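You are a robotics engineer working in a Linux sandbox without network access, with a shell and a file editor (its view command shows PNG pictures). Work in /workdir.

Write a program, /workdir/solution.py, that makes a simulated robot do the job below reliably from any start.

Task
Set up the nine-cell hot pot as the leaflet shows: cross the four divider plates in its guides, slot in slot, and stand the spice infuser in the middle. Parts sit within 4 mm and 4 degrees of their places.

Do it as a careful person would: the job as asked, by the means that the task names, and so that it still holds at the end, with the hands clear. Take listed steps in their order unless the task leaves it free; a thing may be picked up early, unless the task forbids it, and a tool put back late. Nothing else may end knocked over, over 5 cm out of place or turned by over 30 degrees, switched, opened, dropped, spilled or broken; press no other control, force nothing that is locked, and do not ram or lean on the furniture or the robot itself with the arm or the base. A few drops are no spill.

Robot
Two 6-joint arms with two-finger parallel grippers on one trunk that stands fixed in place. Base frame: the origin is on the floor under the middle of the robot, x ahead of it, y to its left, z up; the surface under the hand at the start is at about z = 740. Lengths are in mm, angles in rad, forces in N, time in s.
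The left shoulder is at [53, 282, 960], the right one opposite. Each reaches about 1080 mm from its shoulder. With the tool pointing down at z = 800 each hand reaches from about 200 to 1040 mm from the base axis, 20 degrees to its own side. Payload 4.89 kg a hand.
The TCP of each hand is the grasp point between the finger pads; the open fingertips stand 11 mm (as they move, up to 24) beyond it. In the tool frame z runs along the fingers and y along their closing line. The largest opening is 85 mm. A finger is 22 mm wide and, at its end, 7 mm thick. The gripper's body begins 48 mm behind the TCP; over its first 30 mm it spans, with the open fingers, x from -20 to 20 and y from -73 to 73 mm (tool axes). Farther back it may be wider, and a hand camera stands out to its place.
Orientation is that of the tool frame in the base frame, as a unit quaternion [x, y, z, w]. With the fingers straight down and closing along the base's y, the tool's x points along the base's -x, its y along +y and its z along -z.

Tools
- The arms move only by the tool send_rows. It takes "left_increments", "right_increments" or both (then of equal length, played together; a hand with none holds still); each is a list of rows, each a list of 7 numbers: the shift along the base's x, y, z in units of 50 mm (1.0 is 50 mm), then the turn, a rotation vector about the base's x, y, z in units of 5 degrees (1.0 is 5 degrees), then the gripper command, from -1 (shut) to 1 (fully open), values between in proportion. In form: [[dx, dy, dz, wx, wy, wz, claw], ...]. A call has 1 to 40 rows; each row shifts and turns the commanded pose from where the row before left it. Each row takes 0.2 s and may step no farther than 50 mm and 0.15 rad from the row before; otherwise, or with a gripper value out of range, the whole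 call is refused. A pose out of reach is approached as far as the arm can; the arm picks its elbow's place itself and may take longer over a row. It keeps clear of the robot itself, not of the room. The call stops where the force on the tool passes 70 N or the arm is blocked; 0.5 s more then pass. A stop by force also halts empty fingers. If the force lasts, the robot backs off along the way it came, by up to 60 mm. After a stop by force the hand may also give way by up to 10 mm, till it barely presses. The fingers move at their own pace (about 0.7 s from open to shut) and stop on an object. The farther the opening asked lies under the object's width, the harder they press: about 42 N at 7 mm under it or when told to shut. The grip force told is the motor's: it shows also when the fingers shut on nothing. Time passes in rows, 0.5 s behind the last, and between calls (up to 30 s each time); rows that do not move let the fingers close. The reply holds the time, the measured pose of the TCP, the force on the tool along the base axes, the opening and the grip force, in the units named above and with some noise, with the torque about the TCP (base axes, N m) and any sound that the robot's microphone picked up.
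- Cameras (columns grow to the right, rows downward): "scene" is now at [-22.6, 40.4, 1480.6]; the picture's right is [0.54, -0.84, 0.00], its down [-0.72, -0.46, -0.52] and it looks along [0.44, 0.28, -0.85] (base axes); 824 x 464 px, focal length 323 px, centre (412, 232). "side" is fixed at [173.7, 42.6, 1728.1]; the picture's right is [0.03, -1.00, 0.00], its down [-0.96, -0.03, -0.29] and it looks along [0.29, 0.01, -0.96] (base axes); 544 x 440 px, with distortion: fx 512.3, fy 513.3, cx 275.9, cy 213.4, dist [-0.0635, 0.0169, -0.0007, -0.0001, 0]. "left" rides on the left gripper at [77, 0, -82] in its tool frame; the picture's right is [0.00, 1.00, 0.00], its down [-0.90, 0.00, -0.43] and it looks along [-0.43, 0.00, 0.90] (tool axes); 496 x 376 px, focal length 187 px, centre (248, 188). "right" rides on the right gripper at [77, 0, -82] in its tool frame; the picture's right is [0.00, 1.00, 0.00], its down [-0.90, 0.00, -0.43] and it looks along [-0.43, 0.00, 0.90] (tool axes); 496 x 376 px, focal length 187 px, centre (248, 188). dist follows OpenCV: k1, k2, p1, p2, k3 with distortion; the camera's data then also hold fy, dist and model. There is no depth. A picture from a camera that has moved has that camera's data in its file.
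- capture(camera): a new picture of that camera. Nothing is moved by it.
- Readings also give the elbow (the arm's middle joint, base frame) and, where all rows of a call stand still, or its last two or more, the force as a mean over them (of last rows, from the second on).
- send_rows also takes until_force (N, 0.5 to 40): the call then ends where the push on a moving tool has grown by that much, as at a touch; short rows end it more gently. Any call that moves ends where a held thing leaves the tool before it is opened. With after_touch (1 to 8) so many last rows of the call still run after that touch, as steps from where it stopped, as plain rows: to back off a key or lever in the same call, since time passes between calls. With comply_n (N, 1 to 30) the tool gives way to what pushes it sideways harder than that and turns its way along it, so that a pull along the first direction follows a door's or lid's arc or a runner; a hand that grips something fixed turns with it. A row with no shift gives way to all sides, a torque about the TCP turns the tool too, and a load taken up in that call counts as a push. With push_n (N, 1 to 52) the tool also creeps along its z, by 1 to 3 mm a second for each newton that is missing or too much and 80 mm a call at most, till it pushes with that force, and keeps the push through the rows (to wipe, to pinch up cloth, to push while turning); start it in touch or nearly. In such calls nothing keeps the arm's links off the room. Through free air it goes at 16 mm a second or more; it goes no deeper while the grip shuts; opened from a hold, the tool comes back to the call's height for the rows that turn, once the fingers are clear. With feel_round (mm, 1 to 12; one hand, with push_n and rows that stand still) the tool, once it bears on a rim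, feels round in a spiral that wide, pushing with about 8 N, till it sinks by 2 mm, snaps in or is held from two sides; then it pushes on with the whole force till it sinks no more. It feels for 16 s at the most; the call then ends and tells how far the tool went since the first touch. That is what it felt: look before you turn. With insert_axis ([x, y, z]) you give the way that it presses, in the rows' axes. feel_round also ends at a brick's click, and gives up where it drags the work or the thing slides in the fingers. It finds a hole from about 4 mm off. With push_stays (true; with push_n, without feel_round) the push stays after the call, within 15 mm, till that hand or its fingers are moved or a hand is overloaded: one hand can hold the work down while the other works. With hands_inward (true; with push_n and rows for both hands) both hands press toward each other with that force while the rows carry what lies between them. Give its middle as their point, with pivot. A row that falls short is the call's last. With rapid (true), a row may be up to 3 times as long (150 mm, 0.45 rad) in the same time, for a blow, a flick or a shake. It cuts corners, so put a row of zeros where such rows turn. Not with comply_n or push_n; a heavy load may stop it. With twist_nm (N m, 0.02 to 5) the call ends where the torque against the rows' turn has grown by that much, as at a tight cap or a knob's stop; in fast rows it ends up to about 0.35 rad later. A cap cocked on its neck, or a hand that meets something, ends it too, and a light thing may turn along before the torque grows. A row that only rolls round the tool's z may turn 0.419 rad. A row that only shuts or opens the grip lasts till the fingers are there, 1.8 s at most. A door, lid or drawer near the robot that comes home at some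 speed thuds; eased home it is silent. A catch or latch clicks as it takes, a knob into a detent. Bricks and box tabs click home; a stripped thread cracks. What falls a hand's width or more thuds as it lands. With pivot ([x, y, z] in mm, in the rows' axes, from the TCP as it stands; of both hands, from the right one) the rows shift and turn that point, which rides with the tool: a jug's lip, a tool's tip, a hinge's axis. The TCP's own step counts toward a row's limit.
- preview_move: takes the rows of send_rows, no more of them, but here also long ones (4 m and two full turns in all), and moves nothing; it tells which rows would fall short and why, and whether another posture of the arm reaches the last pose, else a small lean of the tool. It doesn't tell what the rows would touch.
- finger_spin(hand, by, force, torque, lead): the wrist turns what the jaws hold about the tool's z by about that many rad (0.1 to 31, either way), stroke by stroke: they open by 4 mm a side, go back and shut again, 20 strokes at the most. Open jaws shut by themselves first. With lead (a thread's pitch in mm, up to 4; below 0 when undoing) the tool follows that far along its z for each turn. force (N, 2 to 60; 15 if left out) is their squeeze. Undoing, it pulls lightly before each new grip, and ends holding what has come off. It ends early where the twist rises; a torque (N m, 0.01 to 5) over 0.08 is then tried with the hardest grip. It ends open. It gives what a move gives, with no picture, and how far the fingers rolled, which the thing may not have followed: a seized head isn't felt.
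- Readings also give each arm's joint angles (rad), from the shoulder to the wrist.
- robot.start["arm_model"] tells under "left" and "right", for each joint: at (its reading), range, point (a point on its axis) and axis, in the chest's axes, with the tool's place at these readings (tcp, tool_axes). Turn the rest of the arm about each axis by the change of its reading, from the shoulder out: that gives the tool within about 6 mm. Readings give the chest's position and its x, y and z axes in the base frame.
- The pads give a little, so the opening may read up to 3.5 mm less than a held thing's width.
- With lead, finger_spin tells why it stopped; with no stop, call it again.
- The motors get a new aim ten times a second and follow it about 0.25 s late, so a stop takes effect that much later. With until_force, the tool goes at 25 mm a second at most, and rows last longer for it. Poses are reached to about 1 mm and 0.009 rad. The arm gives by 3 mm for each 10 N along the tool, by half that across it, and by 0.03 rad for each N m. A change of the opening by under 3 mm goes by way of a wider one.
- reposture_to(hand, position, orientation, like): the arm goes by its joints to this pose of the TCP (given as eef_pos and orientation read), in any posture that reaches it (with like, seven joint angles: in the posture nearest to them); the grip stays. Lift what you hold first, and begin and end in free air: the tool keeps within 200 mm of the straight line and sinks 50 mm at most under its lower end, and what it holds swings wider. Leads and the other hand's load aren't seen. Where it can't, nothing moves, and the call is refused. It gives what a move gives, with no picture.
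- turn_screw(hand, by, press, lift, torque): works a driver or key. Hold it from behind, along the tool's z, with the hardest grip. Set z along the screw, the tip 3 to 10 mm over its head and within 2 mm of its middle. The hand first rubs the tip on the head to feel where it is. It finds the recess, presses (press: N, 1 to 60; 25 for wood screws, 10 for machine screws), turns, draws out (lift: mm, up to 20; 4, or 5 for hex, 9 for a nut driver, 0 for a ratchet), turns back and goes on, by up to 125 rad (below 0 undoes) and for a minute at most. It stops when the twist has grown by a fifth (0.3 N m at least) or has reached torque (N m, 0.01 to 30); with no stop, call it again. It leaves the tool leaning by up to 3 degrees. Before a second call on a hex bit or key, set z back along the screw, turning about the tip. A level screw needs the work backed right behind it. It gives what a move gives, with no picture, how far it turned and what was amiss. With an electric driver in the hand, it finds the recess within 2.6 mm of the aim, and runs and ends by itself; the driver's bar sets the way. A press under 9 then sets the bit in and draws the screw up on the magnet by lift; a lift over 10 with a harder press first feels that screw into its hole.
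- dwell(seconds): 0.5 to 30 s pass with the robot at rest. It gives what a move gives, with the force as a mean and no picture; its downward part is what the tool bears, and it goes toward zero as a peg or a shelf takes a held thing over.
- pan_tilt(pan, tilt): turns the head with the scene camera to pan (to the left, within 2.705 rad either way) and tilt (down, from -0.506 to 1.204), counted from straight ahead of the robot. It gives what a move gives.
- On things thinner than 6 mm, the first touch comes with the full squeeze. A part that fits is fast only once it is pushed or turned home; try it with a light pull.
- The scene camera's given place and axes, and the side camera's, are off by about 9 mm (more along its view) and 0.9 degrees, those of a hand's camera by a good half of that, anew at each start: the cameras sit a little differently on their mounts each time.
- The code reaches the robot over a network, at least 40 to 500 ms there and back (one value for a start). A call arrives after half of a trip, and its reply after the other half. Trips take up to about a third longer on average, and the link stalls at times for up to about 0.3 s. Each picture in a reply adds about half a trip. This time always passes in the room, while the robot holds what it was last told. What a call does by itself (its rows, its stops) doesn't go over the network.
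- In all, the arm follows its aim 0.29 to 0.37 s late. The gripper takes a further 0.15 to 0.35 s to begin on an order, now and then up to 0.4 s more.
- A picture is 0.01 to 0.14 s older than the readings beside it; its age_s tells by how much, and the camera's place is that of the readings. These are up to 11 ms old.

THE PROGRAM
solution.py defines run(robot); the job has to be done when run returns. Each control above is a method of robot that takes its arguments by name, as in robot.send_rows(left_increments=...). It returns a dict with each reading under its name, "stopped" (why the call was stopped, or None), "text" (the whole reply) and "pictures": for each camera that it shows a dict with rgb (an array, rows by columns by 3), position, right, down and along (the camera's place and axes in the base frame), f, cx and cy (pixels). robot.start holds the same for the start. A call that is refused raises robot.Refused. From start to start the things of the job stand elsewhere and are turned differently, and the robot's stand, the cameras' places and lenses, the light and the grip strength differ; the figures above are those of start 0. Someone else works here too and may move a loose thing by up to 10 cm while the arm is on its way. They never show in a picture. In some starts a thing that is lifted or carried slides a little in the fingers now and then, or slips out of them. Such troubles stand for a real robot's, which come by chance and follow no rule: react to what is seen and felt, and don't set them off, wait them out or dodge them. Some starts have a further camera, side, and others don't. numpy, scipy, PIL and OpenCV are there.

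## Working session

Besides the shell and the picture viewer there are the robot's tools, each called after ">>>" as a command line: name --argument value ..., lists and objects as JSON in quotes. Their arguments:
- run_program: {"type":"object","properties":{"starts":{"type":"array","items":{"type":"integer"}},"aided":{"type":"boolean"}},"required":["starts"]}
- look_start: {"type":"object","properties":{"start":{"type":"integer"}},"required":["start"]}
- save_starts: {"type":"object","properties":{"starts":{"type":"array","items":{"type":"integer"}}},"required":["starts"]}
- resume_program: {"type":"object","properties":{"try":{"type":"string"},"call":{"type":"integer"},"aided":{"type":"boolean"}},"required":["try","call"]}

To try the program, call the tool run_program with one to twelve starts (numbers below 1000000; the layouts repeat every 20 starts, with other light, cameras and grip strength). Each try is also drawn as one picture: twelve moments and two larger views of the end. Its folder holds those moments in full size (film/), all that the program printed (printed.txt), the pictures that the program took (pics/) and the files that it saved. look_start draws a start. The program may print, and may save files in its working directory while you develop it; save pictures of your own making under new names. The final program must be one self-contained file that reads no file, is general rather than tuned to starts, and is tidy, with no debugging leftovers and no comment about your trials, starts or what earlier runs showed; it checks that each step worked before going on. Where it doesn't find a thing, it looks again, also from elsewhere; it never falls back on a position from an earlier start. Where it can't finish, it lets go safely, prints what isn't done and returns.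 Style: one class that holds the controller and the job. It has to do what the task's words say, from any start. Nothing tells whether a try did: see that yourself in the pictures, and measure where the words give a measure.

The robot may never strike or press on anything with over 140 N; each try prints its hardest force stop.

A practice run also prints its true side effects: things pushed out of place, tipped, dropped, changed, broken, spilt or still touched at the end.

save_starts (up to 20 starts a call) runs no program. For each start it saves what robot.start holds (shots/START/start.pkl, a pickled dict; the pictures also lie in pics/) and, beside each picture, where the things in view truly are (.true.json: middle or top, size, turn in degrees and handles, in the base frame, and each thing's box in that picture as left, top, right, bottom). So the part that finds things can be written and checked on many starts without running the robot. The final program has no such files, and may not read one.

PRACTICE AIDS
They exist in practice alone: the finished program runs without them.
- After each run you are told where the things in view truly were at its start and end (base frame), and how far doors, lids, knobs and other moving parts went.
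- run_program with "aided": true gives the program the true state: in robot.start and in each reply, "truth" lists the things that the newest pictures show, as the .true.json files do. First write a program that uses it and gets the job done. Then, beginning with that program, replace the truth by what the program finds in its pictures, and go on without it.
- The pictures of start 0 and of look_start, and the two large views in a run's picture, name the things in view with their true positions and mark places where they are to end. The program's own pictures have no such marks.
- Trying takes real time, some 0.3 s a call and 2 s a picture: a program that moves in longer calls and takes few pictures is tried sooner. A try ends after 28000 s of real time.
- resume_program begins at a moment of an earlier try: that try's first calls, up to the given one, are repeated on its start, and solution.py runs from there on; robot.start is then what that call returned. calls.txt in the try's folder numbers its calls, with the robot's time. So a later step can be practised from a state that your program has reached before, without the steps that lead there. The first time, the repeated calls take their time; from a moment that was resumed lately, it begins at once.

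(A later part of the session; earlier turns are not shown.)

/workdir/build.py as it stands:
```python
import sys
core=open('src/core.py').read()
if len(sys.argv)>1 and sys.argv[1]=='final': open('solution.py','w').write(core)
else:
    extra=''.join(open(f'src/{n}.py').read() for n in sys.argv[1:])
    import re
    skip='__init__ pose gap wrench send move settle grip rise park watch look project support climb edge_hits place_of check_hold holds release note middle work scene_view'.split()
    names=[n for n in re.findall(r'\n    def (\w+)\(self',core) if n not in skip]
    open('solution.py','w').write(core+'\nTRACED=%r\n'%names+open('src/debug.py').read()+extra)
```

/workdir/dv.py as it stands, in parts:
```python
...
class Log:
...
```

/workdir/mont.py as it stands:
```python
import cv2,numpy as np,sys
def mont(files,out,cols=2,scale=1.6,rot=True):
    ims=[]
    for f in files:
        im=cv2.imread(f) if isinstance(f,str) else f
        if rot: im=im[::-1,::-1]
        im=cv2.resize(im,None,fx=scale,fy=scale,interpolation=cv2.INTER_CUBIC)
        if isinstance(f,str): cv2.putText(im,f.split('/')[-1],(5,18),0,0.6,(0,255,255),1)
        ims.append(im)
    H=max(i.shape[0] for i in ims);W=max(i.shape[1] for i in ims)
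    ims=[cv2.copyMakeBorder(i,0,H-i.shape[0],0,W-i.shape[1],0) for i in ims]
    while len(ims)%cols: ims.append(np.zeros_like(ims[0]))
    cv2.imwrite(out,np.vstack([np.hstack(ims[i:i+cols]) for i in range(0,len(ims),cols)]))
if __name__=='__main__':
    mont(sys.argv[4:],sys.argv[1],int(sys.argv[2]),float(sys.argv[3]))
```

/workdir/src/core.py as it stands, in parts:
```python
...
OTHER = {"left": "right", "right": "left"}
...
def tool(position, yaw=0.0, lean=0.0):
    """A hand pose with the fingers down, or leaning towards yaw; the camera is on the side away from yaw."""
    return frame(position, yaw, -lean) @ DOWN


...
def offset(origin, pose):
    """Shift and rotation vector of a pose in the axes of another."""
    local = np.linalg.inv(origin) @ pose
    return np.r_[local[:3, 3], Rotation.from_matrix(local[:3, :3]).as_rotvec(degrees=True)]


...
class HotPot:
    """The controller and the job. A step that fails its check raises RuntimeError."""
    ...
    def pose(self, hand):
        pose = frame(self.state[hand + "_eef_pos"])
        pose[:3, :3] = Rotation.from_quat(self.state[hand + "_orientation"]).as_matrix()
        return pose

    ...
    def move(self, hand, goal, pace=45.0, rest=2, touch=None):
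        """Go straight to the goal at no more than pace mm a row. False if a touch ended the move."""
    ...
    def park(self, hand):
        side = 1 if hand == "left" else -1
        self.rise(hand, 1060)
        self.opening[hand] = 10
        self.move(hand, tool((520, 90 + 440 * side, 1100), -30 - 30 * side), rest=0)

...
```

```bash
cd /workdir && cat > t26.py <<'E'
from dv import *
import sys
for run in sorted(sum([glob.glob('runs/'+a+'*') for a in sys.argv[1:]],[])):
    L=Log(run[5:]); J=L.job; J.state=dict(L.start)
    for i,k in enumerate(L.calls):
        if k['name']=='capture': continue
        for hand in OTHER:
            rows=k['kw'].get(hand+'_increments')
            if rows:
                P=J.pose(hand)
                for r in rows:
                    P[:3,3]+=np.array(r[:3])*50; P[:3,:3]=Rotation.from_rotvec(np.array(r[3:6])*5,degrees=True).as_matrix()@P[:3,:3]
                J.state.update(k['reply']); m=offset(P,J.pose(hand))
                if not k['reply']['stopped'] and (abs(m[:3]).max()>6 or abs(m[3:]).max()>2.5):
                    print(run[5:],i+1,hand,k['stack'][-2],'goal',P[:3,3].round(0),'miss',m.round(0),np.array(k['reply'][hand+'_joint angles']).round(1),[l[:150] for l in k['reply']['text'].split('\n') if 'short' in l or 'reach' in l])
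        J.state.update(k['reply'])
E
python t26.py 009 012 013 | cut -c1-330
```

```text
012_start23 14 right calibrate_hand goal [ 377.  293. 1101.] miss [-3. -1. 11.  0.  1.  0.] [1.  1.  0.  0.1 0.9 1.7 2.6] ['right hand out of reach, approached as far as the arm can: row 7 (row 7: joint 3 at its end (1 is at the shoulder); short by 12.0 mm and 0.017 rad)']
012_start33 13 right calibrate_hand goal [ 435.  296. 1101.] miss [-8.  0. 31. -0.  3.  0.] [0.9 1.1 0.  0.1 1.  1.7 2.5] ['right hand out of reach, approached as far as the arm can: row 6 (row 6: joint 3 at its end (1 is at the shoulder); short by 23.0 mm and 0.035 rad)']
013_start0 292 left pick_plate goal [304. 374. 972.] miss [-21.  -1.  14.  -0.   7.   0.] [-0.7 -1.2  0.   2.7  1.9  1.3 -0.6] ["left hand out of reach, approached as far as the arm can: row 6 (row 6: the arm would meet the robot's body; short by 4.0 mm and 0.017 rad)"]
013_start0 294 left pick_plate goal [359. 433. 975.] miss [-30. -34.  20. -29.   3. -50.] [-1.  -1.2  0.   2.6  1.6  1.1 -1.2] ["left hand out of reach, approached as far as the arm can: row 5 (row 5: the arm would meet the robot's body; short by 5.0 mm and 0.105 rad)"]
013_start0 296 left rise goal [ 336.  389. 1060.] miss [39.  1. 70. -0. -0. -0.] [-1.  -1.2  0.   2.6  1.6  1.1 -1.2] ["left hand out of reach, approached as far as the arm can: row 2 (row 2: the arm would meet the robot's body; short by 15.0 mm and 0.0 rad)"]
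013_start10 216 left pick_plate goal [347. 384. 882.] miss [ -1.  -1.   1.  -7.  13. -16.] [-0.6 -0.7  0.   2.8  2.3  1.3 -1. ] ["left hand out of reach, approached as far as the arm can: row 8 (row 8: the arm would meet the robot's body; short by 0.0 mm and 0.052 rad)"]
013_start10 222 left pick_plate goal [276. 383. 972.] miss [-33.  -0.  21.   0.  11.   0.] [-0.8 -1.2  0.   2.6  1.8  1.3 -0.7] ["left hand out of reach, approached as far as the arm can: row 6 (row 6: the arm would meet the robot's body; short by 19.0 mm and 0.087 rad)"]
013_start10 224 left pick_plate goal [331. 441. 975.] miss [-44. -31.  30. -35.   7. -66.] [-0.8 -1.2  0.   2.6  1.8  1.3 -0.7] ["left hand out of reach, approached as far as the arm can: row 2 (row 2: the arm would meet the robot's body; short by 4.0 mm and 0.07 rad)"]
013_start3 14 right calibrate_hand goal [ 381.  297. 1101.] miss [-4. -0. 17. -0.  1.  0.] [1.  1.1 0.  0.1 0.9 1.7 2.6] ['right hand out of reach, approached as far as the arm can: row 6 (row 6: joint 3 at its end (1 is at the shoulder); short by 5.0 mm and 0.017 rad)']
013_start5 217 left pick_plate goal [275. 297. 972.] miss [-10.  -1.   6.   0.   3.  -0.] [-0.1 -1.2  0.   2.7  2.1  1.5 -0.1] ["left hand out of reach, approached as far as the arm can: row 7 (row 7: the arm would meet the robot's body; short by 5.0 mm and 0.035 rad)"]
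013_start5 219 left pick_plate goal [330. 356. 975.] miss [-38. -58.  26. -40.   0. -64.] [-0.1 -1.2  0.   2.7  2.1  1.5 -0.1] ["left hand out of reach, approached as far as the arm can: row 2 (row 2: the arm would meet the robot's body; short by 4.0 mm and 0.07 rad)"]
013_start7 143 left pick_plate goal [324. 312. 880.] miss [ -0.   1.  -2.  -7.  12. -17.] [-0.3 -0.6  0.   2.8  2.3  1.4 -0.7] ["left hand out of reach, approached as far as the arm can: row 8 (row 8: the arm would meet the robot's body; short by 0.0 mm and 0.07 rad)"]
013_start7 149 left pick_plate goal [253. 313. 972.] miss [-28.   1.  18.   0.   9.   0.] [-0.3 -1.2  0.   2.7  1.9  1.5 -0.2] ["left hand out of reach, approached as far as the arm can: row 6 (row 6: the arm would meet the robot's body; short by 12.0 mm and 0.052 rad)"]
013_start7 151 left pick_plate goal [309. 372. 975.] miss [-42. -36.  28. -36.   5. -66.] [-0.3 -1.2  0.   2.7  1.9  1.5 -0.2] ["left hand out of reach, approached as far as the arm can: row 2 (row 2: the arm would meet the robot's body; short by 4.0 mm and 0.07 rad)"]
```

```bash
cd /workdir && cat > src/reach.py <<'E'

def run(robot):
    J = HotPot(robot); f = open('reach.txt', 'w')
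    def pv(hand, goals):
        rows = []; P = J.pose(hand)
        for G in goals:
            rows.append(((G[:3, 3] - P[:3, 3]) / 50).tolist() + (Rotation.from_matrix(G[:3, :3] @ P[:3, :3].T).as_rotvec(degrees=True) / 5).tolist() + [0.0]); P = G
        return robot.preview_move(**{hand + '_increments': rows})
    J.park('right'); J.move('left', tool((450, 380, 1000)))
    for g in (tool((400, 380, 900)), tool((200, 300, 1000))):
        r = pv('left', [g]); print({k: v for k, v in r.items() if k != 'pictures'}, file=f)
    def ok(hand, goals):
        t = pv(hand, goals)['text']
        return '#' if 'short' in t or 'out of reach' in t else '.'
    for lean in (0, -15):
      for z in (780, 842, 890, 962, 1040):
        print('left lean', lean, 'z', z, ' '.join(''.join(ok('left', [tool((450, y, z), 0, lean), tool((x, y, z), 0, lean)]) for x in (220, 250, 280, 310)) for y in (250, 330, 410, 490)), file=f, flush=True)
    for yaw in (40, 55, 70, 90):
        print('stand yaw', yaw, ' '.join(''.join(ok('left', [tool((450, y, 960), yaw, 0), tool((450, y, 960), yaw, -90), tool((x, y, 960), yaw, -90), tool((x, y, 790), yaw, -90)]) for x in (270, 320, 420, 520, 600)) for y in (280, 380, 480)), file=f, flush=True)
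    J.park('left'); J.move('right', tool((450, -150, 1000)))
    for z in (820, 890, 930, 1000):
        print('right z', z, ' '.join(''.join(ok('right', [tool((450, y, z)), tool((x, y, z))]) for x in (220, 250, 280, 310)) for y in (-330, -230, -130, 0)), file=f, flush=True)
E
python build.py reach
```

```text
(no output)
```

>>> run_program --starts '[7]' --aided true

```text
start 7: the program ran to its end; ended at 127 s after 291 calls; force stops 0; side effects: none; picture: runs/014_start7/film.png
truly, at the start (base frame, mm): square pot middle [417.0, 111.0, 785.0], turned -87.0 degrees; divider plate middle [418.0, -113.0, 792.0], turned -13.0 degrees; divider plate middle [410.0, -149.0, 792.0], turned -13.0 degrees; divider plate middle [403.0, -184.0, 792.0], turned -13.0 degrees; divider plate middle [395.0, -219.0, 792.0], turned -13.0 degrees; spice infuser middle [324.0, 312.0, 792.0], turned 109.0 degrees; leaflet middle [714.0, 51.0, 873.0], turned -83.0 degrees; plate holder middle [407.0, -165.0, 758.0], turned -103.0 degrees; test key middle [442.0, -540.0, 811.0], slid to -0.0 (shut 0.0, open 3.0)
truly, at the end (base frame, mm): square pot middle [417.0, 111.0, 785.0], turned -87.0 degrees; divider plate middle [418.0, -113.0, 792.0], turned -13.0 degrees; divider plate middle [410.0, -149.0, 792.0], turned -13.0 degrees; divider plate middle [403.0, -184.0, 792.0], turned -13.0 degrees; divider plate middle [395.0, -219.0, 792.0], turned -13.0 degrees; spice infuser middle [324.0, 312.0, 792.0], turned 109.0 degrees; plate holder middle [407.0, -165.0, 758.0], turned -103.0 degrees; leaflet middle [714.0, 51.0, 873.0], turned -83.0 degrees; test key middle [442.0, -540.0, 811.0], slid to -0.0 (shut 0.0, open 3.0)
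truly, parts that move: test key slides from 0 (shut) to 3 (open) mm: -0 at the start, -0 to -0 on the way, -0 at the end
```

```bash
cd /workdir && cut -c1-900 runs/014_start7/reach.txt
```

```text
{'stopped': None, 'text': 'every row is in reach', 'every row is in reach': '', 'truth': [{'name': 'square pot', 'centre': [417.0, 111.0, 785.0], 'size': [270.0, 270.0, 90.0], 'yaw': -87.0, 'tilt': 0, 'foot_top_z': [740.0, 830.0]}, {'name': 'divider plate', 'centre': [418.0, -113.0, 792.0], 'size': [237.0, 2.0, 80.0], 'yaw': -13.0, 'tilt': 2, 'foot_top_z': [752.0, 832.0]}, {'name': 'divider plate', 'centre': [410.0, -149.0, 792.0], 'size': [237.0, 2.0, 80.0], 'yaw': -13.0, 'tilt': 2, 'foot_top_z': [752.0, 832.0]}, {'name': 'divider plate', 'centre': [403.0, -184.0, 792.0], 'size': [237.0, 2.0, 80.0], 'yaw': -13.0, 'tilt': 178, 'foot_top_z': [752.0, 832.0]}, {'name': 'divider plate', 'centre': [395.0, -219.0, 792.0], 'size': [237.0, 2.0, 80.0], 'yaw': -13.0, 'tilt': 178, 'foot_top_z': [752.0, 832.0]}, {'name': 'spice infuser', 'centre': [324.0, 312.0, 792.0], 'size': [66.0, 66.0, 104.0], 
{'stopped': None, 'text': 'every row is in reach', 'every row is in reach': '', 'truth': [{'name': 'square pot', 'centre': [417.0, 111.0, 785.0], 'size': [270.0, 270.0, 90.0], 'yaw': -87.0, 'tilt': 0, 'foot_top_z': [740.0, 830.0]}, {'name': 'divider plate', 'centre': [418.0, -113.0, 792.0], 'size': [237.0, 2.0, 80.0], 'yaw': -13.0, 'tilt': 2, 'foot_top_z': [752.0, 832.0]}, {'name': 'divider plate', 'centre': [410.0, -149.0, 792.0], 'size': [237.0, 2.0, 80.0], 'yaw': -13.0, 'tilt': 2, 'foot_top_z': [752.0, 832.0]}, {'name': 'divider plate', 'centre': [403.0, -184.0, 792.0], 'size': [237.0, 2.0, 80.0], 'yaw': -13.0, 'tilt': 178, 'foot_top_z': [752.0, 832.0]}, {'name': 'divider plate', 'centre':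 [395.0, -219.0, 792.0], 'size': [237.0, 2.0, 80.0], 'yaw': -13.0, 'tilt': 178, 'foot_top_z': [752.0, 832.0]}, {'name': 'spice infuser', 'centre': [324.0, 312.0, 792.0], 'size': [66.0, 66.0, 104.0], 
left lean 0 z 780 ##.. #### #### ####
left lean 0 z 842 .... ##.. ###. ##..
left lean 0 z 890 .... ##.. ##.. ##..
left lean 0 z 962 .... .... #... #...
left lean 0 z 1040 .... .... #... #...
left lean -15 z 780 .... #... ##.. ##..
left lean -15 z 842 .... #... .... ....
left lean -15 z 890 .... #... .... ....
left lean -15 z 962 .... .... #... ....
left lean -15 z 1040 .... .... .... ....
stand yaw 40 ..... ..... .....
stand yaw 55 ..... ..... .....
stand yaw 70 #.... #.... .....
stand yaw 90 ##... #.... .....
right z 820 ###. #... .... ....
right z 890 ##.. .... .... ....
right z 930 #... .... .... ....
right z 1000 .... .... .... ....
```

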